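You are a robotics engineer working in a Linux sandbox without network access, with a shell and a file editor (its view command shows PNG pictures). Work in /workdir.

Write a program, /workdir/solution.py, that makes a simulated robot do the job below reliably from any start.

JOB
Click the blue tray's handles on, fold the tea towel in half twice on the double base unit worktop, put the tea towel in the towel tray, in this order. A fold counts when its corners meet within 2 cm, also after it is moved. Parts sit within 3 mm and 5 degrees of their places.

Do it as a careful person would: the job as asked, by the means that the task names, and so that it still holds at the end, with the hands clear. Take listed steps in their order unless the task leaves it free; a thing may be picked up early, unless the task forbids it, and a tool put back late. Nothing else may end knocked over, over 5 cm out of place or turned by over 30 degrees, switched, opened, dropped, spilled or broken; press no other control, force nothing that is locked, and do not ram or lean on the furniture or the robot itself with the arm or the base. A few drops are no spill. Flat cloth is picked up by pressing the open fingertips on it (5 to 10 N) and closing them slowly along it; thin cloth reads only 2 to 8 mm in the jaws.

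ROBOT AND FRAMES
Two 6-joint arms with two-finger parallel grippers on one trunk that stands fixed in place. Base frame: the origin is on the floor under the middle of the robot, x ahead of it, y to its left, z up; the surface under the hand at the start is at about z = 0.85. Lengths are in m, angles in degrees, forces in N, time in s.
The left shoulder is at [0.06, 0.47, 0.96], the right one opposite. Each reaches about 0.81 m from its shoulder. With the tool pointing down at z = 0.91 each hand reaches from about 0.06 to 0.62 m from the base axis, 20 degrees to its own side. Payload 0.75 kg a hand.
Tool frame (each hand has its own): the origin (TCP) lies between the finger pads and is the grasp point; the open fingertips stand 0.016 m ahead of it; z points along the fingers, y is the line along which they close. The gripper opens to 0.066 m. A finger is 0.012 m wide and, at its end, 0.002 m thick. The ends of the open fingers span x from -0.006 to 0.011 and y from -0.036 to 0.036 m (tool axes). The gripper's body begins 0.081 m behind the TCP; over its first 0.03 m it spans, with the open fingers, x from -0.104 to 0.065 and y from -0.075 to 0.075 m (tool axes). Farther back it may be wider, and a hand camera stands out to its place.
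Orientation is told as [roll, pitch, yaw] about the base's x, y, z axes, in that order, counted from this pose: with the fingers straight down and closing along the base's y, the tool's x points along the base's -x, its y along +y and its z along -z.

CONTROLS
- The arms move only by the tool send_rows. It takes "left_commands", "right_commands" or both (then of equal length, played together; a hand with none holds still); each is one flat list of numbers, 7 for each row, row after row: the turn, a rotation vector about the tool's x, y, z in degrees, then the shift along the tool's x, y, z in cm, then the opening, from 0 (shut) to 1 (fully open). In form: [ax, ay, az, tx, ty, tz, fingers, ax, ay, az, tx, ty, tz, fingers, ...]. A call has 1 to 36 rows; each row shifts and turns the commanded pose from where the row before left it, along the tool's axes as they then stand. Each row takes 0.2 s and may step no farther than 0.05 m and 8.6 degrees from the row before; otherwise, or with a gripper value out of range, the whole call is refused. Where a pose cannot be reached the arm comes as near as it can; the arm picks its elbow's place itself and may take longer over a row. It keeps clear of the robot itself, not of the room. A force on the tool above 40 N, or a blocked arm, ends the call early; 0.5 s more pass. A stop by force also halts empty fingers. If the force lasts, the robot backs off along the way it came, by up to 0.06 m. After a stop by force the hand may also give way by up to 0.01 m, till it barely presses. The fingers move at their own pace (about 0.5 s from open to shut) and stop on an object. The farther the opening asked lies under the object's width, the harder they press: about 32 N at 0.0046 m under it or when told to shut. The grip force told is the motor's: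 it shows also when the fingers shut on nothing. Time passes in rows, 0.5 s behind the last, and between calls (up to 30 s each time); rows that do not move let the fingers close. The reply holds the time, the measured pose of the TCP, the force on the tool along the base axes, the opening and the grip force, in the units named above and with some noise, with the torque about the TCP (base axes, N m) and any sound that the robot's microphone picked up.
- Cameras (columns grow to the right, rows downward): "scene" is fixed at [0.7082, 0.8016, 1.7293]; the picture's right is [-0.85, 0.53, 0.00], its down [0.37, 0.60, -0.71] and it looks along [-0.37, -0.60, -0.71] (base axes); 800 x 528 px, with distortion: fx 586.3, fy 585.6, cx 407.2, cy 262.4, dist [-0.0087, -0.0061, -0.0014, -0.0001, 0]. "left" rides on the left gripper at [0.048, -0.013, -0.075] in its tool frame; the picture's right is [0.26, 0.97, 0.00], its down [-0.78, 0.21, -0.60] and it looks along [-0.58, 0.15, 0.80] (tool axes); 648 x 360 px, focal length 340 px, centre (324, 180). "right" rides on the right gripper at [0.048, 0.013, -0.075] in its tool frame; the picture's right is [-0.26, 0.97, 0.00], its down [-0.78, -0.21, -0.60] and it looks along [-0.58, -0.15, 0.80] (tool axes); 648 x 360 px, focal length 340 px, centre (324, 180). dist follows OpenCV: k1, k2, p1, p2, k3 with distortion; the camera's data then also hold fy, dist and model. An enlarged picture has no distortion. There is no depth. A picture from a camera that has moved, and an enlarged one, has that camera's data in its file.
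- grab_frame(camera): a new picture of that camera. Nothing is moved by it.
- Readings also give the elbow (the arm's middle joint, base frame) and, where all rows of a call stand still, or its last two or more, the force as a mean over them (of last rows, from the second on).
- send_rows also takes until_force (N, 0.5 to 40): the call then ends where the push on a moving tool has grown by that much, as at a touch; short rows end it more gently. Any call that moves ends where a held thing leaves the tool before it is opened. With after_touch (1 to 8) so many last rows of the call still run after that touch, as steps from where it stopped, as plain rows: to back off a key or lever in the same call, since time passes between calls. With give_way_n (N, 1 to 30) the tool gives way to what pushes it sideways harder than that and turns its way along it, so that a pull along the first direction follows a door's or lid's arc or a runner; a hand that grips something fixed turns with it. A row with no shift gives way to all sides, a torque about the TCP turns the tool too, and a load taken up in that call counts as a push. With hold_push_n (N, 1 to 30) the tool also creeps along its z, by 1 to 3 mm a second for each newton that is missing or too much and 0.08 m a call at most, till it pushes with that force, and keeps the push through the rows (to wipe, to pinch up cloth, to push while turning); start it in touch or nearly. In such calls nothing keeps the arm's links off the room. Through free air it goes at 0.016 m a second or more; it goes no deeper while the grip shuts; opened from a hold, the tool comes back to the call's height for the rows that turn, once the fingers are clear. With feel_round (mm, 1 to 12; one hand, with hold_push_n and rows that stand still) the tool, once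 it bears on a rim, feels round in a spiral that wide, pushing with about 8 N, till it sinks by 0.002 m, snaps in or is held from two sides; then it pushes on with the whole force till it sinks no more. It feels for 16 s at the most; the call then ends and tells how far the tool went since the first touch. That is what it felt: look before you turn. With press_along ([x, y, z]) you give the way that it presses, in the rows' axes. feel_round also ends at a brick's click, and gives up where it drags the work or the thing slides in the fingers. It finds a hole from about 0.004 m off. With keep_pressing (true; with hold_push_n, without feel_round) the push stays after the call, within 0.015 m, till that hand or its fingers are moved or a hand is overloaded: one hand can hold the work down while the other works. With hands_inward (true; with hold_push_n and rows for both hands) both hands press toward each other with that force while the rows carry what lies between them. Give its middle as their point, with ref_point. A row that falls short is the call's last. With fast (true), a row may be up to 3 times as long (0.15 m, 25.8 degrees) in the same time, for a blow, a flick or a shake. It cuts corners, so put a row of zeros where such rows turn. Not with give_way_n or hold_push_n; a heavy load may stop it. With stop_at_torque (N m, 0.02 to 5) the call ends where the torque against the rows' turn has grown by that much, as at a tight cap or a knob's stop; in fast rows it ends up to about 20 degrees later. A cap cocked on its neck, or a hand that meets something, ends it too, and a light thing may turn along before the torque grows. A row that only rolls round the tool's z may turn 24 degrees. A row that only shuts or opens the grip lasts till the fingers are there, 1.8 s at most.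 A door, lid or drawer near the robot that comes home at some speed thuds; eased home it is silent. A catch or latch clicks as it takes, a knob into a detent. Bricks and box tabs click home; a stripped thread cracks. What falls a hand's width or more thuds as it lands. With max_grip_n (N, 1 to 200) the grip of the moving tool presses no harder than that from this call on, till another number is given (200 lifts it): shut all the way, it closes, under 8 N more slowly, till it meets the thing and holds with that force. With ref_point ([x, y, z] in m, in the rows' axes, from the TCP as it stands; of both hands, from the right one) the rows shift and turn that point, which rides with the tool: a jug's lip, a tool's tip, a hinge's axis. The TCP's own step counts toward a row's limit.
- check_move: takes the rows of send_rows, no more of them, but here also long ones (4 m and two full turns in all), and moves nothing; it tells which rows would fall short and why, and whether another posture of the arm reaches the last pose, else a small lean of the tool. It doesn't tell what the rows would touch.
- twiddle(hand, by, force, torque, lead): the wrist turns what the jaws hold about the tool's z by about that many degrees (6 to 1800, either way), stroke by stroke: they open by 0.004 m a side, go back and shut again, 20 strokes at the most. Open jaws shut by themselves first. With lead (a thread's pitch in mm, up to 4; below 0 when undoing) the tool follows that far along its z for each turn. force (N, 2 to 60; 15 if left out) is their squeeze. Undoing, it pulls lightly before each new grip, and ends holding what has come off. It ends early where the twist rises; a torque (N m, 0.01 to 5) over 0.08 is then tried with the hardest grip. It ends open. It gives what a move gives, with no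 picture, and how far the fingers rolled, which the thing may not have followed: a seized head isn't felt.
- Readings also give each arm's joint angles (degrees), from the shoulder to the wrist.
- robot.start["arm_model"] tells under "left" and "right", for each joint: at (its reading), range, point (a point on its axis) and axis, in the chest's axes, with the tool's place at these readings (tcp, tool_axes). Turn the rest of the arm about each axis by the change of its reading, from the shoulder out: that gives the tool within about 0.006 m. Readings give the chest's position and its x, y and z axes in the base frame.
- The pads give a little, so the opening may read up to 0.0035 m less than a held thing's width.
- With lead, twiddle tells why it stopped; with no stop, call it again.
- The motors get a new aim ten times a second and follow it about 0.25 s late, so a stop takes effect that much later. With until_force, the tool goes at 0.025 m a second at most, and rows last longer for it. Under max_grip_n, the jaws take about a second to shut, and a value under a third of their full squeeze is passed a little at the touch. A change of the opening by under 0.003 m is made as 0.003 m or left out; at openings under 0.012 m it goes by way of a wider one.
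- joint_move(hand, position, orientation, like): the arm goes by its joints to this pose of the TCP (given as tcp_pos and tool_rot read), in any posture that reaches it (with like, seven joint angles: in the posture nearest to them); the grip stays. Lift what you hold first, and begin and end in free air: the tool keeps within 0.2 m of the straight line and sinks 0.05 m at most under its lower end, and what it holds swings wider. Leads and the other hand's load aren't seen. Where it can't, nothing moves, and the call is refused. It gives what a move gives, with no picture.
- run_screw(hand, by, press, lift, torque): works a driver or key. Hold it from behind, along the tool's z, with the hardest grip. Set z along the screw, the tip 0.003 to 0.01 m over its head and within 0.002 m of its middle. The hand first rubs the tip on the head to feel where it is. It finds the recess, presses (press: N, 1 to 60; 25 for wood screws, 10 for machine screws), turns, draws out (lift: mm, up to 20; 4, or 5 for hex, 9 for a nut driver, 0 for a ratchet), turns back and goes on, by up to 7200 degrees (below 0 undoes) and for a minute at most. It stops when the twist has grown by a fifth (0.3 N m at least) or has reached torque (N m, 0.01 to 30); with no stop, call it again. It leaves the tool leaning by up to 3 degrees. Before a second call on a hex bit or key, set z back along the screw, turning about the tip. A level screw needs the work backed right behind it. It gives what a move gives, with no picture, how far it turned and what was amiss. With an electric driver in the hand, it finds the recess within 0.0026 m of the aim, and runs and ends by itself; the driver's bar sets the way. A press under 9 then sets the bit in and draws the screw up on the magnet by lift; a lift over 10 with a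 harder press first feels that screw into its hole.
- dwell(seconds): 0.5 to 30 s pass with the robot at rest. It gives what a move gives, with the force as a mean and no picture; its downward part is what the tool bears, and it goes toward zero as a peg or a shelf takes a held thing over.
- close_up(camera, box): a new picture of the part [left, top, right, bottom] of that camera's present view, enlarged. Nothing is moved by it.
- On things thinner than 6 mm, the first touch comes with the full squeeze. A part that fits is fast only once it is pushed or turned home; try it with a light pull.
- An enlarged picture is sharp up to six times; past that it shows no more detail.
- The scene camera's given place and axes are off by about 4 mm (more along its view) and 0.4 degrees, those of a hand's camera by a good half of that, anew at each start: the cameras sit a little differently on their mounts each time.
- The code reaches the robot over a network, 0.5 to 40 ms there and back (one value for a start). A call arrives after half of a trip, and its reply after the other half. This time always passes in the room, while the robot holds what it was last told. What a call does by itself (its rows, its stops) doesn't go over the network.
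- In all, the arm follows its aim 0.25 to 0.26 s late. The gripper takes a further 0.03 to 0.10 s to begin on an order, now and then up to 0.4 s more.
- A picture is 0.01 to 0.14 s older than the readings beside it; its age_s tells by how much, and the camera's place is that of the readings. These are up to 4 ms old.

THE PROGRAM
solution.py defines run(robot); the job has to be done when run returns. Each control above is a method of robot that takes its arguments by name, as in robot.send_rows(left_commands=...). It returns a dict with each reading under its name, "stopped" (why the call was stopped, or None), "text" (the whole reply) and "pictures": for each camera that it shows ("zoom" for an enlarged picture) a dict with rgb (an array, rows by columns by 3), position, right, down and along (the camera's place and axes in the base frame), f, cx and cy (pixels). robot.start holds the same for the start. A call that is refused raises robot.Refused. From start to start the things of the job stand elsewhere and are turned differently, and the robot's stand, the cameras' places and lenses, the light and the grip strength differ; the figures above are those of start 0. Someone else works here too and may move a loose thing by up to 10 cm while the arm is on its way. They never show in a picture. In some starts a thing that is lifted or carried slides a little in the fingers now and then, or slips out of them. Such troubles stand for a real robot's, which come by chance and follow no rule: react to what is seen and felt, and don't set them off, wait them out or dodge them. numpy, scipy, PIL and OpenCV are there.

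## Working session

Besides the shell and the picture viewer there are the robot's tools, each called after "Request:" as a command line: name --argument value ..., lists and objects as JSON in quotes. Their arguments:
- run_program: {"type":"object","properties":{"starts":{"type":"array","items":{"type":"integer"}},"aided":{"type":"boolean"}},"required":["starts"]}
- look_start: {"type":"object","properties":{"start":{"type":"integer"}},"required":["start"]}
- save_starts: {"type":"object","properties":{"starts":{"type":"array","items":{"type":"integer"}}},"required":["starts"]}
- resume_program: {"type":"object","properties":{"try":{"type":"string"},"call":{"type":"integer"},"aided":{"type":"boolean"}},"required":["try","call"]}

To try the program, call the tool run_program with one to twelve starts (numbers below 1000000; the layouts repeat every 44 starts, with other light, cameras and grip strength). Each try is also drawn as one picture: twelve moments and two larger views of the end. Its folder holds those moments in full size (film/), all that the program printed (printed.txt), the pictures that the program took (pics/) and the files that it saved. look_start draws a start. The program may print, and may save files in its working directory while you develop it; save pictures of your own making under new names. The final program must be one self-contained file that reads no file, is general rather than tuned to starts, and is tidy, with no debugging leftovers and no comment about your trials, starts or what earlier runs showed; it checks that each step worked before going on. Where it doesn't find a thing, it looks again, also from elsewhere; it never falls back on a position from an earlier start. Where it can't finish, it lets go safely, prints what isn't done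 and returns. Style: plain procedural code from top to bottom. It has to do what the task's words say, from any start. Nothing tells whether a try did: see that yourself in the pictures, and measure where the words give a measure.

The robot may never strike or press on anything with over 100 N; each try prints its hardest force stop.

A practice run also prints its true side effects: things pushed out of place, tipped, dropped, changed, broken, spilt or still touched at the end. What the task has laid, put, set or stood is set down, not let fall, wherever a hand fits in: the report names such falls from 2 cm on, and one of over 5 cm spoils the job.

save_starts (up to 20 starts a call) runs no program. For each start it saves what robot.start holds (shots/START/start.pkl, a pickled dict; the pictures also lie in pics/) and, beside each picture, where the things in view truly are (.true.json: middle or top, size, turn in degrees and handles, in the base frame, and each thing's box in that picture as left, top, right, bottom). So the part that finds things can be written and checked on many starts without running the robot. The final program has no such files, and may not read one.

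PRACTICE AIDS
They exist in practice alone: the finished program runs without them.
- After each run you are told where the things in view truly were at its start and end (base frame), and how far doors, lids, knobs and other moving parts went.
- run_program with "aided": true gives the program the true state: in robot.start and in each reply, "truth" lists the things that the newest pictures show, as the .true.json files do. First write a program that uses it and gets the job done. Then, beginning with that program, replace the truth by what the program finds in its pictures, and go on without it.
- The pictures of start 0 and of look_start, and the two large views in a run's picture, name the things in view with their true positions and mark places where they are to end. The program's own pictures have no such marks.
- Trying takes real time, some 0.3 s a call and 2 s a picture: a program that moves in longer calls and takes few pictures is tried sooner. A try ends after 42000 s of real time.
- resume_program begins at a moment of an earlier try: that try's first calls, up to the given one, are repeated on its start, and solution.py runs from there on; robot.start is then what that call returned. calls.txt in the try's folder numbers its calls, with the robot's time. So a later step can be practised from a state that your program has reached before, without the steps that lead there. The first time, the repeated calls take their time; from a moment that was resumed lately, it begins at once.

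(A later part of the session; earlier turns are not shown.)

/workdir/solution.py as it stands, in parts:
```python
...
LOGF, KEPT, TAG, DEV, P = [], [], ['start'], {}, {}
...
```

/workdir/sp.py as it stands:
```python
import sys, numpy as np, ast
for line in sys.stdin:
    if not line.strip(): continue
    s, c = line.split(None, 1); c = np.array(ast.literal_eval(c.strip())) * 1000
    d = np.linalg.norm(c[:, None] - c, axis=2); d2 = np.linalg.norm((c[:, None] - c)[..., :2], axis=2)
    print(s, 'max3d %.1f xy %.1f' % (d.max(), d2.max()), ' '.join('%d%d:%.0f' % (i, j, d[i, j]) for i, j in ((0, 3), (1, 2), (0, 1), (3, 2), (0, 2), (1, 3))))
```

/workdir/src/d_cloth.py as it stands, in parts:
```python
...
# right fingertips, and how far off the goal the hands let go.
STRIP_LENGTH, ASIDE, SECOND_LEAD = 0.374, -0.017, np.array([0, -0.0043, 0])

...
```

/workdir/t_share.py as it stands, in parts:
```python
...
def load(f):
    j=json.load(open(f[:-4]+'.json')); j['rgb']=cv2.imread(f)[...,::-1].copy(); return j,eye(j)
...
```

View /workdir/runs/046_start3002/film.png

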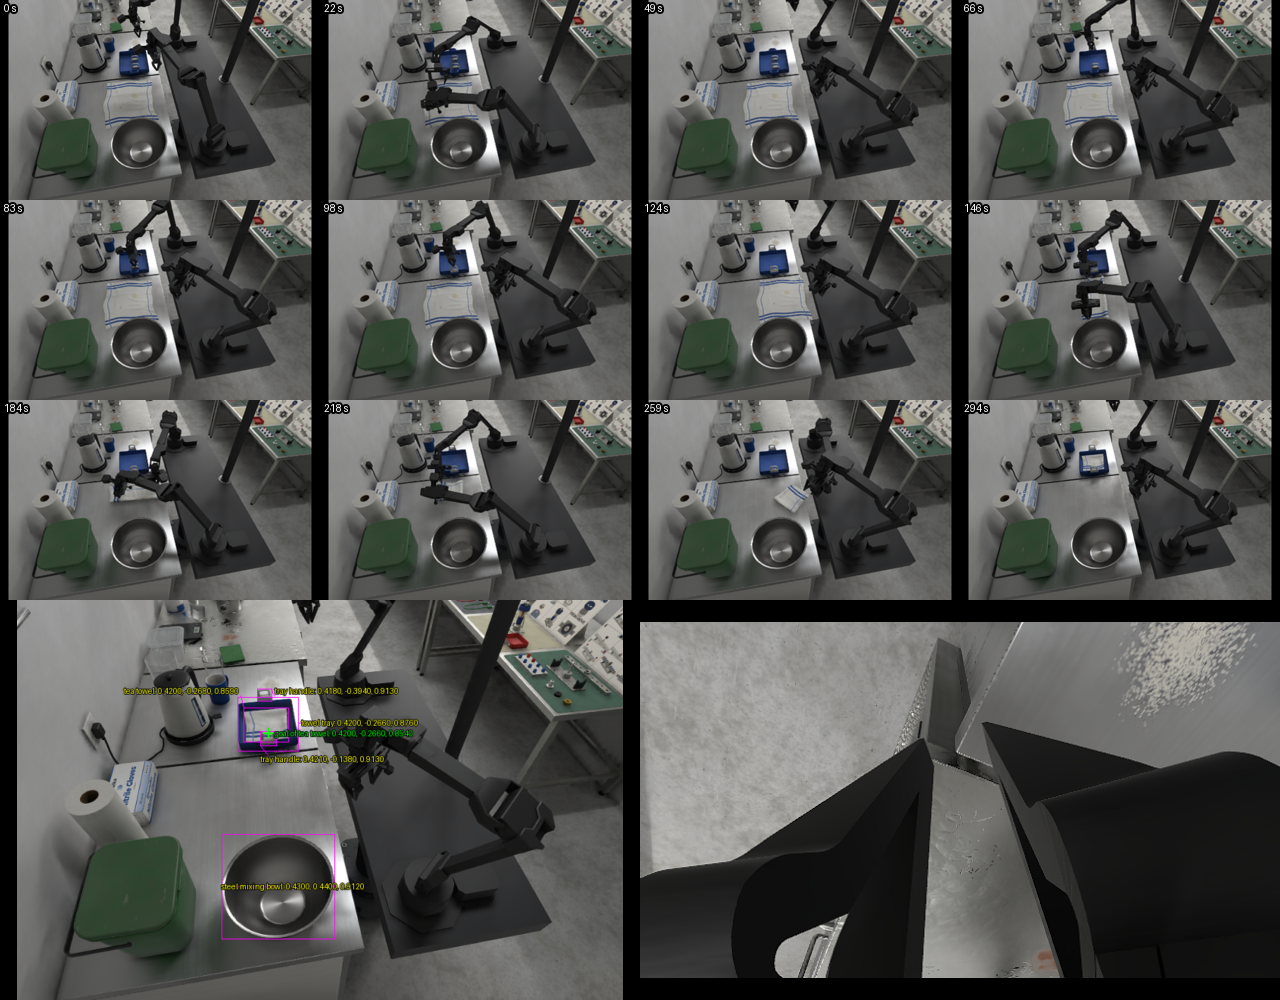

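```bash
cd /workdir && python opt2.py 040 042 044 046 2>/dev/null | tail -9 | cut -c1-200; python - <<'EOF'
import numpy as np
d=np.load('/tmp/st3.npz');F,E=d['F'],d['E']
S=E-F
sp=lambda Q:np.linalg.norm(Q[:,:,None]-Q[:,None],axis=3).max((1,2))
soft=lambda s:np.mean(1/(1+np.exp(-(s-20)/0.8)))
print('rows along shift, cols across shift: fail f/e')
for a in (-2,-1,0,1,2):
    row=[]
    for c in (-2,-1,0,1,2):
        G=F+np.outer([0,1,1,0],[a,c,0]);H=(G[:,None]+S[None]).reshape(-1,4,3)
        row.append('%.2f/%.2f'%(soft(sp(G)),soft(sp(H))))
    print(a,*row)
EOF
```

```text
{} mean [-0.79 -0.95] along 0.5±2.45 across -1.2±2.47 now fail f 0.065 e 0.079 best [ 0.48 -0.39] fail f 0.082 e 0.062
{'gl': 0.4} mean [-0.95 -0.93] along 0.4±2.57 across -1.3±2.54 now fail f 0.060 e 0.097 best [ 0.7  -0.34] fail f 0.081 e 0.072
{'gl': 0.8} mean [-1.1 -0.9] along 0.3±2.75 across -1.4±2.71 now fail f 0.065 e 0.129 best [ 1.   -0.27] fail f 0.090 e 0.090
{'gl': 0.4, 'gf': 0.7} mean [-0.59 -0.99] along 0.6±2.50 across -1.0±2.52 now fail f 0.056 e 0.074 best [ 0.39 -0.28] fail f 0.072 e 0.059
{'gl': 0.4, 'gd': (0, 1)} mean [-0.81 -0.93] along 0.4±2.47 across -1.2±2.51 now fail f 0.056 e 0.080 best [ 0.6  -0.37] fail f 0.076 e 0.059
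{'gl': 0.4, 'gd': (0.5, 0.7)} mean [-0.95 -0.99] along 0.4±2.62 across -1.3±2.54 now fail f 0.062 e 0.097 best [ 0.77 -0.19] fail f 0.083 e 0.073
{'gl': 0.4, 'ga': 0.3} mean [-0.86 -0.38] along -0.1±2.63 across -0.9±2.59 now fail f 0.054 e 0.110 best [ 0.61 -0.87] fail f 0.080 e 0.072
{'gl': 0.4, 'ga': 0.9} mean [-1.03 -1.47] along 0.8±2.56 across -1.6±2.52 now fail f 0.070 e 0.088 best [0.8  0.21] fail f 0.084 e 0.072
{'gl': 0.4, 'gd': (1, 1)} mean [-1.08 -0.93] along 0.3±2.70 across -1.4±2.70 now fail f 0.075 e 0.123 best [ 0.84 -0.42] fail f 0.100 e 0.089
rows along shift, cols across shift: fail f/e
-2 0.09/0.22 0.08/0.19 0.07/0.17 0.06/0.15 0.06/0.14
-1 0.10/0.14 0.09/0.12 0.09/0.10 0.09/0.09 0.09/0.08
0 0.12/0.09 0.12/0.07 0.12/0.06 0.12/0.06 0.13/0.06
1 0.17/0.07 0.17/0.06 0.17/0.05 0.18/0.05 0.19/0.06
2 0.26/0.07 0.26/0.07 0.26/0.07 0.27/0.07 0.30/0.08
```

```bash
cd /workdir && sed -i 's/np.array(\[0, -0.0043, 0\])/np.array([0.0006, -0.0037, 0])/' src/d_cloth.py && ./mkfinal.sh && python - <<'EOF'
import ast,re,collections,builtins
s=open('solution.py').read();t=ast.parse(s)
top=set()
for n in t.body:
    if isinstance(n,ast.FunctionDef): top.add(n.name)
    elif isinstance(n,ast.Assign):
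        for x in ast.walk(n):
            if isinstance(x,ast.Name) and isinstance(x.ctx,ast.Store): top.add(x.id)
    elif isinstance(n,(ast.Import,ast.ImportFrom)):
        for a in n.names: top.add(a.asname or a.name)
loads=collections.Counter(x.id for x in ast.walk(t) if isinstance(x,ast.Name) and isinstance(x.ctx,ast.Load))
print('unused top',[n for n in top if not loads[n]])
for f in t.body:
    if isinstance(f,ast.FunctionDef):
        st={x.id for x in ast.walk(f) if isinstance(x,ast.Name) and isinstance(x.ctx,ast.Store)}|{a.arg for x in ast.walk(f) if isinstance(x,ast.arguments) for a in x.args+([x.vararg] if x.vararg else [])+([x.kwarg] if x.kwarg else [])}|{x.name for x in ast.walk(f) if isinstance(x,(ast.FunctionDef,ast.ExceptHandler)) and x is not f}
        ld={x.id for x in ast.walk(f) if isinstance(x,ast.Name) and isinstance(x.ctx,ast.Load)}
        if st-ld-{'_'}: print(f.name,'unused',st-ld-{'_'})
        und=ld-st-top-set(dir(builtins))
        if und: print(f.name,'UNDEFINED',und)
print(len(s.split('\n')),'lines; longest',max(map(len,s.split('\n'))))
print(re.findall(r'.*(?:open\(|log\(|DEV|truth|pickle).*',s))
EOF
diff final_043.py solution.py; grep -n '#' solution.py
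```

```text
unused top []
send unused {'numbers'}
move UNDEFINED {'step'}
1393 lines; longest 180
[]
93a94
>     mount['scene'] = np.zeros(3), np.eye(3)
294c295
<     return reply['pictures']['zoom'], eye(reply['pictures']['zoom'])
---
>     return reply['pictures']['zoom'], within(eye(reply['pictures']['zoom']), mount['scene'])
759c760,768
< def calibrate(robot, towel):
---
> def calibrate_scene(robot, towel):
>     """Correct the scene camera's height and tilt by how it sees the flat towel."""
>     picture, camera = scene_view(robot, towel[0], 0.28)
>     camera, share = match_stripes(picture, camera, towel, towel[0], everywhere, np.array([0.004, 0.004, 0.015, 0.007, 0.007, 0.02]))
>     if share > 0.8:
>         mount['scene'] = relative(eye(picture), camera)
> 
> 
> def calibrate_arms(robot, towel):
814c823
<     """Find the towel, calibrate the arms by it and feel for the worktop's edge. Gives the towel and the edge's x, or two Nones."""
---
>     """Find the towel, calibrate by it and feel for the worktop's edge. Gives the towel and the edge's x, or two Nones."""
820c829,830
<         edge = feel_edge(robot, towel[0][1] - 0.1) if calibrate(robot, towel) else None
---
>         calibrate_scene(robot, towel)
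>         edge = feel_edge(robot, towel[0][1] - 0.1) if calibrate_arms(robot, towel) else None
1054a1065,1066
>         if last_roll != roll:
>             move(robot, leg(ahead, above, 0.02, roll=last_roll))
1181c1193
< STRIP_LENGTH, ASIDE, SECOND_LEAD = 0.374, -0.017, np.array([0, -0.0034, 0])
---
> STRIP_LENGTH, ASIDE, SECOND_LEAD = 0.374, -0.017, np.array([0.0006, -0.0037, 0])
1214,1216d1225
<     def look(layer, shown, shift, spin):
<         return locate(scene_view(robot, on(layer, NEAR_LEFT + [0.04, -0.04]), 0.14), layer, NEAR_LEFT, shown, shift, spin)
< 
1220c1229,1230
<     end, share = look((end[0] + back + 0.008 * X, end[1]), left_end, 0.015, 5)
---
>     end = end[0] + back + 0.008 * X, end[1]
>     end, share = locate(scene_view(robot, on(end, NEAR_LEFT + [0.04, -0.04]), 0.14), end, NEAR_LEFT, left_end, 0.015, 5)
1230,1232d1239
<     dragged, share = look(end, around(NEAR_LEFT, 0.05), 0.004, 1)
<     if share > 0.8:
<         goals = {hand: goal + on(dragged, NEAR_LEFT) - on(end, NEAR_LEFT) for hand, goal in goals.items()}
23:# How far the joints' zeros, the arm's foot and the tool may be from what the readings assume.
30:# ---------------------------------------------------------------- geometry
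90:# ---------------------------------------------------------------- arms
268:# ---------------------------------------------------------------- pictures
326:# ---------------------------------------------------------------- seeing the towel
327:# A layer is the pose of the towel's flat cut, mirrored where the cloth is folded over.
328:# In the cut, x runs from the near to the far edge and y from the right to the left edge.
492:# ---------------------------------------------------------------- finding things
493:# A thing's shape is a list of convex parts, each given by its corners; its origin is the middle of its foot.
631:            inside &= points[:, 2] > 0.025  # lower down, the steel mirrors the blue
744:# ---------------------------------------------------------------- calibration
746:# How the cloth is taken at the worktop's edge: each hand's tilt, the roll, the lower fingertip's way (ahead of and above the edge),
747:# and that fingertip's place and the roll at which the jaws shut. The folded towel is gripped bent up as far as it will be when it
748:# is laid down, since its layers shift on one another with the bend.
837:# ---------------------------------------------------------------- the tray's handles
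991:# ---------------------------------------------------------------- handling the cloth
1117:# ---------------------------------------------------------------- the first fold
1119:# The reflection of the cut that brings both near corners as close to the far ones as its skew allows.
1121:# Each hand lets go a little off its goal: the tab beyond the fingers falls forward, and the lower layer gives a little.
1187:# ---------------------------------------------------------------- the second fold
1191:# The strip's length from its far corner to the middle of the held ones, how far that middle usually lies to the side of the
1192:# right fingertips, and how far off the goal the hands let go.
1252:# ---------------------------------------------------------------- taking the towel to the tray
1328:# ---------------------------------------------------------------- the job
```

```bash
cd /workdir && cp solution.py final_047.py && cp -r src src_047 && ls runs | grep -c "start40[0-9][0-9]$"
```

```text
0
```

Request:
run_program --starts '[4000,4001,4002,4003,4004,4005,4006,4007,4008,4009,4010,4011]'

```text
start 4000: the program ran to its end; ended at 288 s after 180 calls; force stops 0; side effects: none; picture: runs/047_start4000/film.png
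truly, at the start (base frame, m): towel tray middle [0.429, -0.411, 0.876], turned -89.0 degrees; tray handle middle [0.418, -0.356, 0.877], turned -93.0 degrees; tray handle middle [0.42, -0.446, 0.877], turned -85.0 degrees; tea towel middle [0.526, 0.0, 0.851], its own corners [[0.362, 0.192, 0.855], [0.371, -0.171, 0.854], [0.672, -0.18, 0.852], [0.662, 0.183, 0.851]], 100% lying open; double base unit worktop top [0.648, 0.135, 0.85], turned -90.0 degrees; cloth tray top [0.429, -0.411, 0.854], turned -89.0 degrees; steel mixing bowl middle [0.48, 0.34, 0.912], turned -90.0 degrees; kettle switch middle [0.65, -0.419, 0.888], turned to 0.0 degrees (shut 0.0, open 14.0); food waste caddy lid middle [0.779, 0.33, 1.045], turned to -0.0 degrees (shut 0.0, open 108.0); mug middle [0.64, -0.59, 0.897], turned -120.0 degrees; kettle lid middle [0.759, -0.403, 1.065], turned to -0.0 degrees (shut 0.0, open 82.0); food waste caddy middle [0.78, 0.33, 0.944], turned -90.0 degrees
truly, at the end (base frame, m): towel tray middle [0.43, -0.412, 0.876], turned -89.0 degrees; tray handle middle [0.427, -0.284, 0.913], turned -89.0 degrees; tray handle middle [0.432, -0.54, 0.913], turned -89.0 degrees; tea towel middle [0.432, -0.415, 0.859], its own corners [[0.512, -0.326, 0.855], [0.508, -0.332, 0.86], [0.513, -0.325, 0.864], [0.504, -0.339, 0.855]], 29% lying open; double base unit worktop top [0.648, 0.135, 0.85], turned -90.0 degrees; cloth tray top [0.43, -0.412, 0.854], turned -89.0 degrees; steel mixing bowl middle [0.48, 0.34, 0.912], turned -90.0 degrees
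truly, parts that move: kettle switch turns from 0 (shut) to 14 (open) degrees: 0 at the start, 0 to 0 on the way, 0 at the end; food waste caddy lid turns from 0 (shut) to 108 (open) degrees: -0 at the start, -0 to -0 on the way, -0 at the end; kettle lid turns from 0 (shut) to 82 (open) degrees: -0 at the start, -0 to -0 on the way, -0 at the end; right double base unit door turns from 0 (shut) to 108 (open) degrees: 0 at the start, 0 to 0 on the way, 0 at the end; food waste caddy handle turns from -94 (shut) to 94 (open) degrees: -94 at the start, -94 to -94 on the way, -94 at the end; left double base unit door turns from 0 (shut) to 108 (open) degrees: 0 at the start, 0 to 0 on the way, 0 at the end; top drawer slides from 0 (shut) to 565 (open) mm: 0 at the start, 0 to 0 on the way, 0 at the end; second drawer slides from 0 (shut) to 565 (open) mm: 0 at the start, 0 to 0 on the way, 0 at the end

start 4001: the program ran to its end; ended at 287 s after 182 calls; force stops 0; side effects: none; picture: runs/047_start4001/film.png
truly, at the start (base frame, m): towel tray middle [0.429, -0.327, 0.876], turned 82.0 degrees; tray handle middle [0.431, -0.383, 0.877], turned 78.0 degrees; tray handle middle [0.444, -0.294, 0.877], turned 86.0 degrees; tea towel middle [0.522, 0.085, 0.851], its own corners [[0.355, 0.275, 0.855], [0.37, -0.088, 0.854], [0.67, -0.093, 0.852], [0.656, 0.27, 0.851]], 100% lying open; double base unit worktop top [0.648, 0.235, 0.85], turned -90.0 degrees; cloth tray top [0.429, -0.327, 0.854], turned 82.0 degrees; kettle switch middle [0.65, -0.319, 0.888], turned to 0.0 degrees (shut 0.0, open 14.0)
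truly, at the end (base frame, m): towel tray middle [0.43, -0.328, 0.876], turned 82.0 degrees; tray handle middle [0.412, -0.455, 0.913], turned 82.0 degrees; tray handle middle [0.448, -0.201, 0.913], turned 82.0 degrees; tea towel middle [0.433, -0.329, 0.86], its own corners [[0.522, -0.244, 0.855], [0.512, -0.259, 0.86], [0.521, -0.253, 0.864], [0.517, -0.256, 0.855]], 28% lying open; double base unit worktop top [0.648, 0.235, 0.85], turned -90.0 degrees; cloth tray top [0.43, -0.328, 0.854], turned 82.0 degrees; steel mixing bowl middle [0.48, 0.44, 0.912], turned -90.0 degrees
truly, parts that move: kettle switch turns from 0 (shut) to 14 (open) degrees: 0 at the start, 0 to 0 on the way, 0 at the end; food waste caddy lid turns from 0 (shut) to 108 (open) degrees: -0 at the start, -0 to -0 on the way, -0 at the end; kettle lid turns from 0 (shut) to 82 (open) degrees: -0 at the start, -0 to -0 on the way, -0 at the end; food waste caddy handle turns from -94 (shut) to 94 (open) degrees: -94 at the start, -94 to -94 on the way, -94 at the end; right double base unit door turns from 0 (shut) to 108 (open) degrees: 0 at the start, 0 to 0 on the way, 0 at the end; top drawer slides from 0 (shut) to 565 (open) mm: 0 at the start, 0 to 0 on the way, 0 at the end; second drawer slides from 0 (shut) to 565 (open) mm: 0 at the start, 0 to 0 on the way, 0 at the end; third drawer slides from 0 (shut) to 565 (open) mm: 0 at the start, 0 to 0 on the way, 0 at the end

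start 4002: the program ran to its end; ended at 301 s after 186 calls; force stops 0; side effects: none; picture: runs/047_start4002/film.png
truly, at the start (base frame, m): towel tray middle [0.388, -0.36, 0.876], turned -92.0 degrees; tray handle middle [0.379, -0.305, 0.877], turned -96.0 degrees; tray handle middle [0.377, -0.395, 0.877], turned -88.0 degrees; tea towel middle [0.48, 0.051, 0.851], its own corners [[0.303, 0.231, 0.855], [0.338, -0.131, 0.854], [0.638, -0.118, 0.852], [0.604, 0.243, 0.851]], 100% lying open; double base unit worktop top [0.598, 0.185, 0.85], turned -90.0 degrees; cloth tray top [0.388, -0.36, 0.854], turned -92.0 degrees; kettle switch middle [0.6, -0.369, 0.888], turned to 0.0 degrees (shut 0.0, open 14.0); mug middle [0.59, -0.54, 0.897], turned -120.0 degrees; steel mixing bowl middle [0.43, 0.39, 0.912], turned -90.0 degrees; kettle lid middle [0.709, -0.354, 1.065], turned to -0.0 degrees (shut 0.0, open 82.0)
truly, at the end (base frame, m): towel tray middle [0.388, -0.359, 0.876], turned -92.0 degrees; tray handle middle [0.391, -0.231, 0.913], turned -92.0 degrees; tray handle middle [0.384, -0.487, 0.913], turned -92.0 degrees; tea towel middle [0.387, -0.36, 0.859], its own corners [[0.463, -0.268, 0.855], [0.46, -0.279, 0.86], [0.469, -0.273, 0.863], [0.462, -0.282, 0.855]], 29% lying open; double base unit worktop top [0.598, 0.185, 0.85], turned -90.0 degrees; steel mixing bowl middle [0.43, 0.39, 0.912], turned -90.0 degrees
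truly, parts that move: kettle switch turns from 0 (shut) to 14 (open) degrees: 0 at the start, 0 to 0 on the way, 0 at the end; kettle lid turns from 0 (shut) to 82 (open) degrees: -0 at the start, -0 to -0 on the way, -0 at the end; food waste caddy lid turns from 0 (shut) to 108 (open) degrees: -0 at the start, -0 to -0 on the way, -0 at the end; food waste caddy handle turns from -94 (shut) to 94 (open) degrees: -94 at the start, -94 to -94 on the way, -94 at the end; right double base unit door turns from 0 (shut) to 108 (open) degrees: 0 at the start, 0 to 0 on the way, 0 at the end; top drawer slides from 0 (shut) to 565 (open) mm: 0 at the start, 0 to 0 on the way, 0 at the end; second drawer slides from 0 (shut) to 565 (open) mm: 0 at the start, 0 to 0 on the way, 0 at the end; left double base unit door turns from 0 (shut) to 108 (open) degrees: 0 at the start, 0 to 0 on the way, 0 at the end

start 4003: the program ran to its end; ended at 267 s after 171 calls; force stops 0; side effects: none; picture: runs/047_start4003/film.png
truly, at the start (base frame, m): towel tray middle [0.434, -0.355, 0.876], turned -92.0 degrees; tray handle middle [0.426, -0.3, 0.877], turned -96.0 degrees; tray handle middle [0.423, -0.39, 0.877], turned -88.0 degrees; tea towel middle [0.523, 0.054, 0.851], its own corners [[0.344, 0.232, 0.855], [0.383, -0.129, 0.854], [0.683, -0.113, 0.852], [0.644, 0.248, 0.851]], 100% lying open; double base unit worktop top [0.648, 0.185, 0.85], turned -90.0 degrees; cloth tray top [0.434, -0.355, 0.854], turned -92.0 degrees; kettle switch middle [0.65, -0.369, 0.888], turned to 0.0 degrees (shut 0.0, open 14.0); mug middle [0.64, -0.54, 0.897], turned -120.0 degrees; kettle lid middle [0.759, -0.353, 1.065], turned to -0.0 degrees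 (shut 0.0, open 82.0); electric kettle middle [0.749, -0.38, 0.964], turned -110.0 degrees; steel mixing bowl middle [0.48, 0.39, 0.912], turned -90.0 degrees
truly, at the end (base frame, m): towel tray middle [0.433, -0.356, 0.876], turned -92.0 degrees; tray handle middle [0.437, -0.228, 0.913], turned -92.0 degrees; tray handle middle [0.428, -0.484, 0.913], turned -92.0 degrees; tea towel middle [0.439, -0.357, 0.859], its own corners [[0.524, -0.27, 0.855], [0.514, -0.28, 0.86], [0.523, -0.273, 0.864], [0.519, -0.283, 0.855]], 28% lying open; double base unit worktop top [0.648, 0.185, 0.85], turned -90.0 degrees; cloth tray top [0.433, -0.356, 0.854], turned -92.0 degrees; steel mixing bowl middle [0.48, 0.39, 0.912], turned -90.0 degrees
truly, parts that move: kettle switch turns from 0 (shut) to 14 (open) degrees: 0 at the start, 0 to 0 on the way, 0 at the end; kettle lid turns from 0 (shut) to 82 (open) degrees: -0 at the start, -0 to -0 on the way, -0 at the end; food waste caddy lid turns from 0 (shut) to 108 (open) degrees: -0 at the start, -0 to -0 on the way, -0 at the end; food waste caddy handle turns from -94 (shut) to 94 (open) degrees: -94 at the start, -94 to -94 on the way, -94 at the end; right double base unit door turns from 0 (shut) to 108 (open) degrees: 0 at the start, 0 to 0 on the way, 0 at the end; left double base unit door turns from 0 (shut) to 108 (open) degrees: 0 at the start, 0 to 0 on the way, 0 at the end; top drawer slides from 0 (shut) to 565 (open) mm: 0 at the start, 0 to 0 on the way, 0 at the end; second drawer slides from 0 (shut) to 565 (open) mm: 0 at the start, 0 to 0 on the way, 0 at the end

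start 4004: the program ran to its end; ended at 295 s after 183 calls; force stops 0; side effects: none; picture: runs/047_start4004/film.png
truly, at the start (base frame, m): towel tray middle [0.385, -0.274, 0.876], turned -87.0 degrees; tray handle middle [0.372, -0.22, 0.877], turned -91.0 degrees; tray handle middle [0.377, -0.309, 0.877], turned -83.0 degrees; tea towel middle [0.467, 0.098, 0.851], its own corners [[0.305, 0.292, 0.855], [0.31, -0.071, 0.854], [0.611, -0.084, 0.852], [0.606, 0.28, 0.851]], 100% lying open; double base unit worktop top [0.598, 0.235, 0.85], turned -90.0 degrees; cloth tray top [0.385, -0.274, 0.854], turned -87.0 degrees; steel mixing bowl middle [0.43, 0.44, 0.912], turned -90.0 degrees; kettle switch middle [0.6, -0.319, 0.888], turned to 0.0 degrees (shut 0.0, open 14.0); kettle lid middle [0.709, -0.304, 1.065], turned to -0.0 degrees (shut 0.0, open 82.0)
truly, at the end (base frame, m): towel tray middle [0.387, -0.272, 0.876], turned -87.0 degrees; tray handle middle [0.38, -0.144, 0.913], turned -87.0 degrees; tray handle middle [0.393, -0.4, 0.913], turned -87.0 degrees; tea towel middle [0.388, -0.271, 0.859], its own corners [[0.463, -0.177, 0.855], [0.459, -0.186, 0.86], [0.466, -0.181, 0.864], [0.455, -0.188, 0.855]], 28% lying open; double base unit worktop top [0.598, 0.235, 0.85], turned -90.0 degrees; cloth tray top [0.387, -0.272, 0.854], turned -87.0 degrees; steel mixing bowl middle [0.43, 0.44, 0.912], turned -90.0 degrees
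truly, parts that move: kettle switch turns from 0 (shut) to 14 (open) degrees: 0 at the start, 0 to 0 on the way, 0 at the end; kettle lid turns from 0 (shut) to 82 (open) degrees: -0 at the start, -0 to -0 on the way, -0 at the end; food waste caddy lid turns from 0 (shut) to 108 (open) degrees: -0 at the start, -0 to -0 on the way, -0 at the end; right double base unit door turns from 0 (shut) to 108 (open) degrees: 0 at the start, 0 to 0 on the way, 0 at the end; food waste caddy handle turns from -94 (shut) to 94 (open) degrees: -94 at the start, -94 to -94 on the way, -94 at the end; left double base unit door turns from 0 (shut) to 108 (open) degrees: 0 at the start, 0 to 0 on the way, 0 at the end; top drawer slides from 0 (shut) to 565 (open) mm: 0 at the start, 0 to 0 on the way, 0 at the end; second drawer slides from 0 (shut) to 565 (open) mm: 0 at the start, 0 to 0 on the way, 0 at the end

start 4005: the program ran to its end; ended at 66 s after 47 calls; force stops 0; side effects: none; picture: runs/047_start4005/film.png
truly, at the start (base frame, m): towel tray middle [0.4, -0.301, 0.876], turned -88.0 degrees; tray handle middle [0.388, -0.247, 0.877], turned -92.0 degrees; tray handle middle [0.391, -0.337, 0.877], turned -84.0 degrees; tea towel middle [0.424, 0.088, 0.851], its own corners [[0.252, 0.273, 0.855], [0.277, -0.09, 0.854], [0.577, -0.086, 0.852], [0.553, 0.277, 0.851]], 100% lying open; double base unit worktop top [0.598, 0.235, 0.85], turned -90.0 degrees; cloth tray top [0.4, -0.301, 0.854], turned -88.0 degrees; kettle switch middle [0.6, -0.319, 0.888], turned to 0.0 degrees (shut 0.0, open 14.0); mug middle [0.59, -0.49, 0.897], turned -120.0 degrees; steel mixing bowl middle [0.43, 0.44, 0.912], turned -90.0 degrees
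truly, at the end (base frame, m): towel tray middle [0.4, -0.301, 0.876], turned -88.0 degrees; tray handle middle [0.388, -0.247, 0.877], turned -92.0 degrees; tray handle middle [0.391, -0.337, 0.877], turned -84.0 degrees; tea towel middle [0.424, 0.088, 0.851], its own corners [[0.252, 0.273, 0.855], [0.277, -0.09, 0.854], [0.577, -0.086, 0.852], [0.553, 0.277, 0.851]], 100% lying open; double base unit worktop top [0.598, 0.235, 0.85], turned -90.0 degrees; cloth tray top [0.4, -0.301, 0.854], turned -88.0 degrees; steel mixing bowl middle [0.43, 0.44, 0.912], turned -90.0 degrees
truly, parts that move: kettle switch turns from 0 (shut) to 14 (open) degrees: 0 at the start, 0 to 0 on the way, 0 at the end; food waste caddy lid turns from 0 (shut) to 108 (open) degrees: -0 at the start, -0 to -0 on the way, -0 at the end; food waste caddy handle turns from -94 (shut) to 94 (open) degrees: -94 at the start, -94 to -94 on the way, -94 at the end; right double base unit door turns from 0 (shut) to 108 (open) degrees: 0 at the start, 0 to 0 on the way, 0 at the end; top drawer slides from 0 (shut) to 565 (open) mm: 0 at the start, 0 to 0 on the way, 0 at the end
Not done: clicking the handles on, the first fold, the second fold, putting the towel in the tray

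start 4006: the program ran to its end; ended at 304 s after 190 calls; force stops 0; side effects: none; picture: runs/047_start4006/film.png
truly, at the start (base frame, m): towel tray middle [0.377, -0.305, 0.876], turned -98.0 degrees; tray handle middle [0.376, -0.249, 0.877], turned -102.0 degrees; tray handle middle [0.362, -0.338, 0.877], turned -94.0 degrees; tea towel middle [0.479, 0.1, 0.851], its own corners [[0.317, 0.294, 0.855], [0.322, -0.069, 0.854], [0.623, -0.081, 0.852], [0.618, 0.282, 0.851]], 100% lying open; double base unit worktop top [0.598, 0.235, 0.85], turned -90.0 degrees; cloth tray top [0.377, -0.305, 0.854], turned -98.0 degrees; kettle switch middle [0.6, -0.319, 0.888], turned to 0.0 degrees (shut 0.0, open 14.0); mug middle [0.59, -0.49, 0.897], turned -120.0 degrees; kettle lid middle [0.709, -0.303, 1.065], turned to -0.0 degrees (shut 0.0, open 82.0)
truly, at the end (base frame, m): towel tray middle [0.377, -0.306, 0.876], turned -98.0 degrees; tray handle middle [0.394, -0.18, 0.913], turned -98.0 degrees; tray handle middle [0.359, -0.433, 0.913], turned -98.0 degrees; tea towel middle [0.386, -0.306, 0.861], its own corners [[0.469, -0.222, 0.855], [0.467, -0.234, 0.859], [0.472, -0.224, 0.864], [0.461, -0.237, 0.855]], 28% lying open; double base unit worktop top [0.598, 0.235, 0.85], turned -90.0 degrees; cloth tray top [0.377, -0.306, 0.854], turned -98.0 degrees; steel mixing bowl middle [0.43, 0.44, 0.912], turned -90.0 degrees
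truly, parts that move: kettle switch turns from 0 (shut) to 14 (open) degrees: 0 at the start, 0 to 0 on the way, 0 at the end; kettle lid turns from 0 (shut) to 82 (open) degrees: -0 at the start, -0 to -0 on the way, -0 at the end; food waste caddy lid turns from 0 (shut) to 108 (open) degrees: -0 at the start, -0 to -0 on the way, -0 at the end; right double base unit door turns from 0 (shut) to 108 (open) degrees: 0 at the start, 0 to 0 on the way, 0 at the end; food waste caddy handle turns from -94 (shut) to 94 (open) degrees: -94 at the start, -94 to -94 on the way, -94 at the end; left double base unit door turns from 0 (shut) to 108 (open) degrees: 0 at the start, 0 to 0 on the way, 0 at the end; top drawer slides from 0 (shut) to 565 (open) mm: 0 at the start, 0 to 0 on the way, 0 at the end; second drawer slides from 0 (shut) to 565 (open) mm: 0 at the start, 0 to 0 on the way, 0 at the end

start 4007: the program ran to its end; ended at 312 s after 190 calls; force stops 0; side effects: none; picture: runs/047_start4007/film.png
truly, at the start (base frame, m): towel tray middle [0.404, -0.266, 0.876], turned -91.0 degrees; tray handle middle [0.395, -0.211, 0.877], turned -95.0 degrees; tray handle middle [0.393, -0.301, 0.877], turned -87.0 degrees; tea towel middle [0.469, 0.101, 0.851], its own corners [[0.287, 0.276, 0.855], [0.333, -0.085, 0.854], [0.632, -0.064, 0.852], [0.587, 0.297, 0.851]], 100% lying open; double base unit worktop top [0.598, 0.235, 0.85], turned -90.0 degrees; cloth tray top [0.404, -0.266, 0.854], turned -91.0 degrees; kettle switch middle [0.6, -0.319, 0.888], turned to 0.0 degrees (shut 0.0, open 14.0); mug middle [0.59, -0.49, 0.897], turned -120.0 degrees; kettle lid middle [0.709, -0.304, 1.065], turned to -0.0 degrees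 (shut 0.0, open 82.0); electric kettle middle [0.699, -0.33, 0.964], turned -110.0 degrees; top drawer middle [0.528, -0.425, 0.726], slid to 0.0 (shut 0.0, open 0.565); kettle base middle [0.71, -0.3, 0.861], turned -110.0 degrees; tumbler middle [0.62, -0.65, 0.896], turned -90.0 degrees; steel mixing bowl middle [0.43, 0.44, 0.912], turned -90.0 degrees
truly, at the end (base frame, m): towel tray middle [0.403, -0.267, 0.876], turned -91.0 degrees; tray handle middle [0.405, -0.139, 0.913], turned -91.0 degrees; tray handle middle [0.4, -0.395, 0.913], turned -91.0 degrees; tea towel middle [0.401, -0.267, 0.859], its own corners [[0.48, -0.18, 0.855], [0.473, -0.187, 0.859], [0.485, -0.179, 0.86], [0.479, -0.194, 0.855]], 29% lying open; double base unit worktop top [0.598, 0.235, 0.85], turned -90.0 degrees; cloth tray top [0.403, -0.267, 0.854], turned -91.0 degrees; steel mixing bowl middle [0.43, 0.44, 0.912], turned -90.0 degrees
truly, parts that move: kettle switch turns from 0 (shut) to 14 (open) degrees: 0 at the start, 0 to 0 on the way, 0 at the end; kettle lid turns from 0 (shut) to 82 (open) degrees: -0 at the start, -0 to -0 on the way, -0 at the end; top drawer slides from 0 (shut) to 565 (open) mm: 0 at the start, 0 to 0 on the way, 0 at the end; food waste caddy lid turns from 0 (shut) to 108 (open) degrees: -0 at the start, -0 to -0 on the way, -0 at the end; right double base unit door turns from 0 (shut) to 108 (open) degrees: 0 at the start, 0 to 0 on the way, 0 at the end; food waste caddy handle turns from -94 (shut) to 94 (open) degrees: -94 at the start, -94 to -94 on the way, -94 at the end; left double base unit door turns from 0 (shut) to 108 (open) degrees: 0 at the start, 0 to 0 on the way, 0 at the end; second drawer slides from 0 (shut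) to 565 (open) mm: 0 at the start, 0 to 0 on the way, 0 at the end

start 4008: the program ran to its end; ended at 266 s after 166 calls; force stops 0; side effects: none; picture: runs/047_start4008/film.png
truly, at the start (base frame, m): towel tray middle [0.375, -0.277, 0.876], turned -91.0 degrees; tray handle middle [0.366, -0.222, 0.877], turned -95.0 degrees; tray handle middle [0.364, -0.312, 0.877], turned -87.0 degrees; tea towel middle [0.432, 0.088, 0.851], its own corners [[0.262, 0.275, 0.855], [0.283, -0.088, 0.854], [0.584, -0.087, 0.852], [0.563, 0.276, 0.851]], 100% lying open; double base unit worktop top [0.598, 0.235, 0.85], turned -90.0 degrees; cloth tray top [0.375, -0.277, 0.854], turned -91.0 degrees; kettle switch middle [0.6, -0.319, 0.888], turned to 0.0 degrees (shut 0.0, open 14.0); kettle lid middle [0.709, -0.303, 1.065], turned to -0.0 degrees (shut 0.0, open 82.0)
truly, at the end (base frame, m): towel tray middle [0.375, -0.276, 0.876], turned -91.0 degrees; tray handle middle [0.377, -0.148, 0.913], turned -91.0 degrees; tray handle middle [0.374, -0.404, 0.913], turned -91.0 degrees; tea towel middle [0.37, -0.278, 0.859], its own corners [[0.454, -0.188, 0.855], [0.447, -0.201, 0.861], [0.451, -0.198, 0.865], [0.445, -0.2, 0.855]], 28% lying open; double base unit worktop top [0.598, 0.235, 0.85], turned -90.0 degrees; cloth tray top [0.375, -0.276, 0.854], turned -91.0 degrees; steel mixing bowl middle [0.43, 0.44, 0.912], turned -90.0 degrees
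truly, parts that move: kettle switch turns from 0 (shut) to 14 (open) degrees: 0 at the start, 0 to 0 on the way, 0 at the end; kettle lid turns from 0 (shut) to 82 (open) degrees: -0 at the start, -0 to -0 on the way, -0 at the end; right double base unit door turns from 0 (shut) to 108 (open) degrees: 0 at the start, 0 to 0 on the way, 0 at the end; food waste caddy lid turns from 0 (shut) to 108 (open) degrees: -0 at the start, -0 to -0 on the way, -0 at the end; food waste caddy handle turns from -94 (shut) to 94 (open) degrees: -94 at the start, -94 to -94 on the way, -94 at the end; left double base unit door turns from 0 (shut) to 108 (open) degrees: 0 at the start, 0 to 0 on the way, 0 at the end; top drawer slides from 0 (shut) to 565 (open) mm: 0 at the start, 0 to 0 on the way, 0 at the end; second drawer slides from 0 (shut) to 565 (open) mm: 0 at the start, 0 to 0 on the way, 0 at the end

start 4009: the program ran to its end; ended at 280 s after 174 calls; force stops 0; side effects: none; picture: runs/047_start4009/film.png
truly, at the start (base frame, m): towel tray middle [0.381, -0.292, 0.876], turned -91.0 degrees; tray handle middle [0.372, -0.237, 0.877], turned -95.0 degrees; tray handle middle [0.371, -0.327, 0.877], turned -87.0 degrees; tea towel middle [0.475, 0.094, 0.851], its own corners [[0.287, 0.262, 0.855], [0.345, -0.097, 0.854], [0.644, -0.064, 0.852], [0.586, 0.294, 0.851]], 100% lying open; double base unit worktop top [0.598, 0.235, 0.85], turned -90.0 degrees; cloth tray top [0.381, -0.292, 0.854], turned -91.0 degrees; kettle switch middle [0.6, -0.319, 0.888], turned to 0.0 degrees (shut 0.0, open 14.0); kettle lid middle [0.709, -0.303, 1.065], turned to -0.0 degrees (shut 0.0, open 82.0)
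truly, at the end (base frame, m): towel tray middle [0.381, -0.292, 0.876], turned -91.0 degrees; tray handle middle [0.383, -0.164, 0.913], turned -91.0 degrees; tray handle middle [0.379, -0.42, 0.913], turned -91.0 degrees; tea towel middle [0.385, -0.289, 0.859], its own corners [[0.462, -0.195, 0.855], [0.457, -0.21, 0.859], [0.464, -0.201, 0.864], [0.46, -0.21, 0.855]], 28% lying open; double base unit worktop top [0.598, 0.235, 0.85], turned -90.0 degrees; cloth tray top [0.381, -0.292, 0.854], turned -91.0 degrees; steel mixing bowl middle [0.43, 0.44, 0.912], turned -90.0 degrees
truly, parts that move: kettle switch turns from 0 (shut) to 14 (open) degrees: 0 at the start, 0 to 0 on the way, 0 at the end; kettle lid turns from 0 (shut) to 82 (open) degrees: -0 at the start, -0 to -0 on the way, -0 at the end; food waste caddy lid turns from 0 (shut) to 108 (open) degrees: -0 at the start, -0 to -0 on the way, -0 at the end; food waste caddy handle turns from -94 (shut) to 94 (open) degrees: -94 at the start, -94 to -94 on the way, -94 at the end; right double base unit door turns from 0 (shut) to 108 (open) degrees: 0 at the start, 0 to 0 on the way, 0 at the end; left double base unit door turns from 0 (shut) to 108 (open) degrees: 0 at the start, 0 to 0 on the way, 0 at the end; top drawer slides from 0 (shut) to 565 (open) mm: 0 at the start, 0 to 0 on the way, 0 at the end; second drawer slides from 0 (shut) to 565 (open) mm: 0 at the start, 0 to 0 on the way, 0 at the end

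start 4010: the program ran to its end; ended at 299 s after 179 calls; force stops 0; side effects: none; picture: runs/047_start4010/film.png
truly, at the start (base frame, m): towel tray middle [0.394, -0.27, 0.876], turned -87.0 degrees; tray handle middle [0.381, -0.216, 0.877], turned -91.0 degrees; tray handle middle [0.385, -0.306, 0.877], turned -83.0 degrees; tea towel middle [0.449, 0.099, 0.851], its own corners [[0.27, 0.277, 0.855], [0.309, -0.084, 0.854], [0.609, -0.068, 0.852], [0.571, 0.293, 0.851]], 100% lying open; double base unit worktop top [0.598, 0.235, 0.85], turned -90.0 degrees; cloth tray top [0.394, -0.27, 0.854], turned -87.0 degrees; kettle switch middle [0.6, -0.319, 0.888], turned to 0.0 degrees (shut 0.0, open 14.0); kettle lid middle [0.709, -0.303, 1.065], turned to -0.0 degrees (shut 0.0, open 82.0); electric kettle middle [0.699, -0.33, 0.964], turned -110.0 degrees; mug middle [0.59, -0.49, 0.897], turned -120.0 degrees; kettle base middle [0.71, -0.3, 0.861], turned -110.0 degrees; steel mixing bowl middle [0.43, 0.44, 0.912], turned -90.0 degrees
truly, at the end (base frame, m): towel tray middle [0.394, -0.271, 0.876], turned -87.0 degrees; tray handle middle [0.387, -0.143, 0.913], turned -87.0 degrees; tray handle middle [0.402, -0.399, 0.913], turned -87.0 degrees; tea towel middle [0.397, -0.267, 0.86], its own corners [[0.472, -0.17, 0.855], [0.466, -0.184, 0.86], [0.473, -0.176, 0.864], [0.467, -0.182, 0.855]], 28% lying open; double base unit worktop top [0.598, 0.235, 0.85], turned -90.0 degrees; cloth tray top [0.394, -0.271, 0.854], turned -87.0 degrees; steel mixing bowl middle [0.43, 0.44, 0.912], turned -90.0 degrees
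truly, parts that move: kettle switch turns from 0 (shut) to 14 (open) degrees: 0 at the start, 0 to 0 on the way, 0 at the end; kettle lid turns from 0 (shut) to 82 (open) degrees: -0 at the start, -0 to -0 on the way, -0 at the end; food waste caddy lid turns from 0 (shut) to 108 (open) degrees: -0 at the start, -0 to -0 on the way, -0 at the end; right double base unit door turns from 0 (shut) to 108 (open) degrees: 0 at the start, 0 to 0 on the way, 0 at the end; food waste caddy handle turns from -94 (shut) to 94 (open) degrees: -94 at the start, -94 to -94 on the way, -94 at the end; left double base unit door turns from 0 (shut) to 108 (open) degrees: 0 at the start, 0 to 0 on the way, 0 at the end; top drawer slides from 0 (shut) to 565 (open) mm: 0 at the start, 0 to 0 on the way, 0 at the end; second drawer slides from 0 (shut) to 565 (open) mm: 0 at the start, 0 to 0 on the way, 0 at the end

start 4011: the program ran to its end; ended at 294 s after 181 calls; force stops 0; side effects: none; picture: runs/047_start4011/film.png
truly, at the start (base frame, m): towel tray middle [0.45, -0.37, 0.876], turned -90.0 degrees; tray handle middle [0.44, -0.315, 0.877], turned -94.0 degrees; tray handle middle [0.44, -0.405, 0.877], turned -86.0 degrees; tea towel middle [0.487, 0.007, 0.851], its own corners [[0.314, 0.191, 0.855], [0.341, -0.171, 0.854], [0.641, -0.166, 0.852], [0.615, 0.197, 0.851]], 100% lying open; double base unit worktop top [0.648, 0.135, 0.85], turned -90.0 degrees; cloth tray top [0.45, -0.37, 0.854], turned -90.0 degrees; steel mixing bowl middle [0.48, 0.34, 0.912], turned -90.0 degrees
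truly, at the end (base frame, m): towel tray middle [0.448, -0.37, 0.876], turned -90.0 degrees; tray handle middle [0.448, -0.242, 0.913], turned -90.0 degrees; tray handle middle [0.449, -0.498, 0.913], turned -90.0 degrees; tea towel middle [0.448, -0.37, 0.86], its own corners [[0.528, -0.274, 0.856], [0.516, -0.289, 0.86], [0.528, -0.281, 0.862], [0.526, -0.289, 0.855]], 27% lying open; double base unit worktop top [0.648, 0.135, 0.85], turned -90.0 degrees; cloth tray top [0.448, -0.37, 0.854], turned -90.0 degrees; steel mixing bowl middle [0.48, 0.34, 0.912], turned -90.0 degrees
truly, parts that move: kettle switch turns from 0 (shut) to 14 (open) degrees: 0 at the start, 0 to 0 on the way, 0 at the end; right double base unit door turns from 0 (shut) to 108 (open) degrees: 0 at the start, 0 to 0 on the way, 0 at the end; food waste caddy lid turns from 0 (shut) to 108 (open) degrees: -0 at the start, -0 to -0 on the way, -0 at the end; kettle lid turns from 0 (shut) to 82 (open) degrees: -0 at the start, -0 to -0 on the way, -0 at the end; food waste caddy handle turns from -94 (shut) to 94 (open) degrees: -94 at the start, -94 to -94 on the way, -94 at the end; top drawer slides from 0 (shut) to 565 (open) mm: 0 at the start, 0 to 0 on the way, 0 at the end; left double base unit door turns from 0 (shut) to 108 (open) degrees: 0 at the start, 0 to 0 on the way, 0 at the end; second drawer slides from 0 (shut) to 565 (open) mm: 0 at the start, 0 to 0 on the way, 0 at the end
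```

```bash
cd /workdir && python sp.py <<'EOF'
4000 [[0.512, -0.326, 0.855], [0.508, -0.332, 0.86], [0.513, -0.325, 0.864], [0.504, -0.339, 0.855]]
4001 [[0.522, -0.244, 0.855], [0.512, -0.259, 0.86], [0.521, -0.253, 0.864], [0.517, -0.256, 0.855]]
4002 [[0.463, -0.268, 0.855], [0.46, -0.279, 0.86], [0.469, -0.273, 0.863], [0.462, -0.282, 0.855]]
4003 [[0.524, -0.27, 0.855], [0.514, -0.28, 0.86], [0.523, -0.273, 0.864], [0.519, -0.283, 0.855]]
4004 [[0.463, -0.177, 0.855], [0.459, -0.186, 0.86], [0.466, -0.181, 0.864], [0.455, -0.188, 0.855]]
4006 [[0.469, -0.222, 0.855], [0.467, -0.234, 0.859], [0.472, -0.224, 0.864], [0.461, -0.237, 0.855]]
4007 [[0.48, -0.18, 0.855], [0.473, -0.187, 0.859], [0.485, -0.179, 0.86], [0.479, -0.194, 0.855]]
4008 [[0.454, -0.188, 0.855], [0.447, -0.201, 0.861], [0.451, -0.198, 0.865], [0.445, -0.2, 0.855]]
4009 [[0.462, -0.195, 0.855], [0.457, -0.21, 0.859], [0.464, -0.201, 0.864], [0.46, -0.21, 0.855]]
4010 [[0.472, -0.17, 0.855], [0.466, -0.184, 0.86], [0.473, -0.176, 0.864], [0.467, -0.182, 0.855]]
4011 [[0.528, -0.274, 0.856], [0.516, -0.289, 0.86], [0.528, -0.281, 0.862], [0.526, -0.289, 0.855]]
EOF
ls runs/047_start4005 runs/047_start4005/pics; cat runs/047_start4005/calls.txt | cut -c1-200; cat runs/047_*/printed.txt
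```

```text
4000 max3d 18.9 xy 16.6 03:15 12:9 01:9 32:19 02:9 13:9
4001 max3d 18.7 xy 18.0 03:13 12:12 01:19 32:10 02:13 13:8
4002 max3d 14.0 xy 14.0 03:14 12:11 01:12 32:14 02:11 13:6
4003 max3d 15.0 xy 14.1 03:14 12:12 01:15 32:14 02:10 13:8
4004 max3d 15.8 xy 13.6 03:14 12:9 01:11 32:16 02:10 13:7
4006 max3d 19.3 xy 17.0 03:17 12:12 01:13 32:19 02:10 13:8
4007 max3d 16.9 xy 16.2 03:14 12:14 01:11 32:17 02:7 13:10
4008 max3d 15.9 xy 15.0 03:15 12:6 01:16 32:12 02:14 13:6
4009 max3d 16.3 xy 15.8 03:15 12:12 01:16 32:13 02:11 13:5
4010 max3d 16.0 xy 15.2 03:13 12:11 01:16 32:12 02:11 13:5
4011 max3d 19.6 xy 19.2 03:15 12:15 01:20 32:11 02:9 13:11
runs/047_start4005:
calls.txt
film
film.png
pics
printed.txt
solution.py

runs/047_start4005/pics:
000_left.json
000_left.png
000_right.json
000_right.png
000_scene.json
000_scene.png
002_zoom.json
002_zoom.png
003_zoom.json
003_zoom.png
004_zoom.json
004_zoom.png
005_zoom.json
005_zoom.png
008_left.json
008_left.png
009_right.json
009_right.png
011_left.json
011_left.png
012_right.json
012_right.png
014_left.json
014_left.png
015_right.json
015_right.png
018_left.json
018_left.png
019_right.json
019_right.png
021_left.json
021_left.png
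022_right.json
022_right.png
024_left.json
024_left.png
025_right.json
025_right.png
028_left.json
028_left.png
029_right.json
029_right.png
038_zoom.json
038_zoom.png
039_zoom.json
039_zoom.png
040_zoom.json
040_zoom.png
042_right.json
042_right.png
045_right.json
045_right.png
047_zoom.json
047_zoom.png
048_zoom.json
048_zoom.png
051_right.json
051_right.png
053_right.json
053_right.png
1 3.0 s send_rows
2 3.0 s close_up
3 3.4 s close_up
4 3.8 s close_up
5 4.2 s close_up
6 8.7 s send_rows
7 8.7 s grab_frame
8 8.7 s grab_frame
9 10.9 s send_rows
10 10.9 s grab_frame
11 10.9 s grab_frame
12 13.2 s send_rows
13 13.2 s grab_frame
14 13.2 s grab_frame
15 15.0 s send_rows
16 15.0 s grab_frame
17 15.0 s grab_frame
18 18.0 s send_rows
19 18.0 s grab_frame
20 18.0 s grab_frame
21 19.1 s send_rows
22 19.1 s grab_frame
23 19.1 s grab_frame
24 20.9 s send_rows
25 20.9 s grab_frame
26 20.9 s grab_frame
27 36.8 s send_rows
28 38.0 s send_rows
29 38.7 s send_rows
30 39.4 s send_rows
31 41.3 s send_rows
32 47.1 s send_rows
33 47.1 s close_up
34 47.3 s close_up
35 47.6 s close_up
36 51.0 s send_rows
37 51.0 s grab_frame
38 53.1 s send_rows
39 53.1 s grab_frame
40 56.3 s send_rows
41 56.3 s close_up
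42 56.8 s close_up
43 60.2 s send_rows
44 60.2 s grab_frame
45 62.3 s send_rows
46 62.3 s grab_frame
47 65.7 s send_rows
Not done: clicking the handles on, the first fold, the second fold, putting the towel in the tray
```

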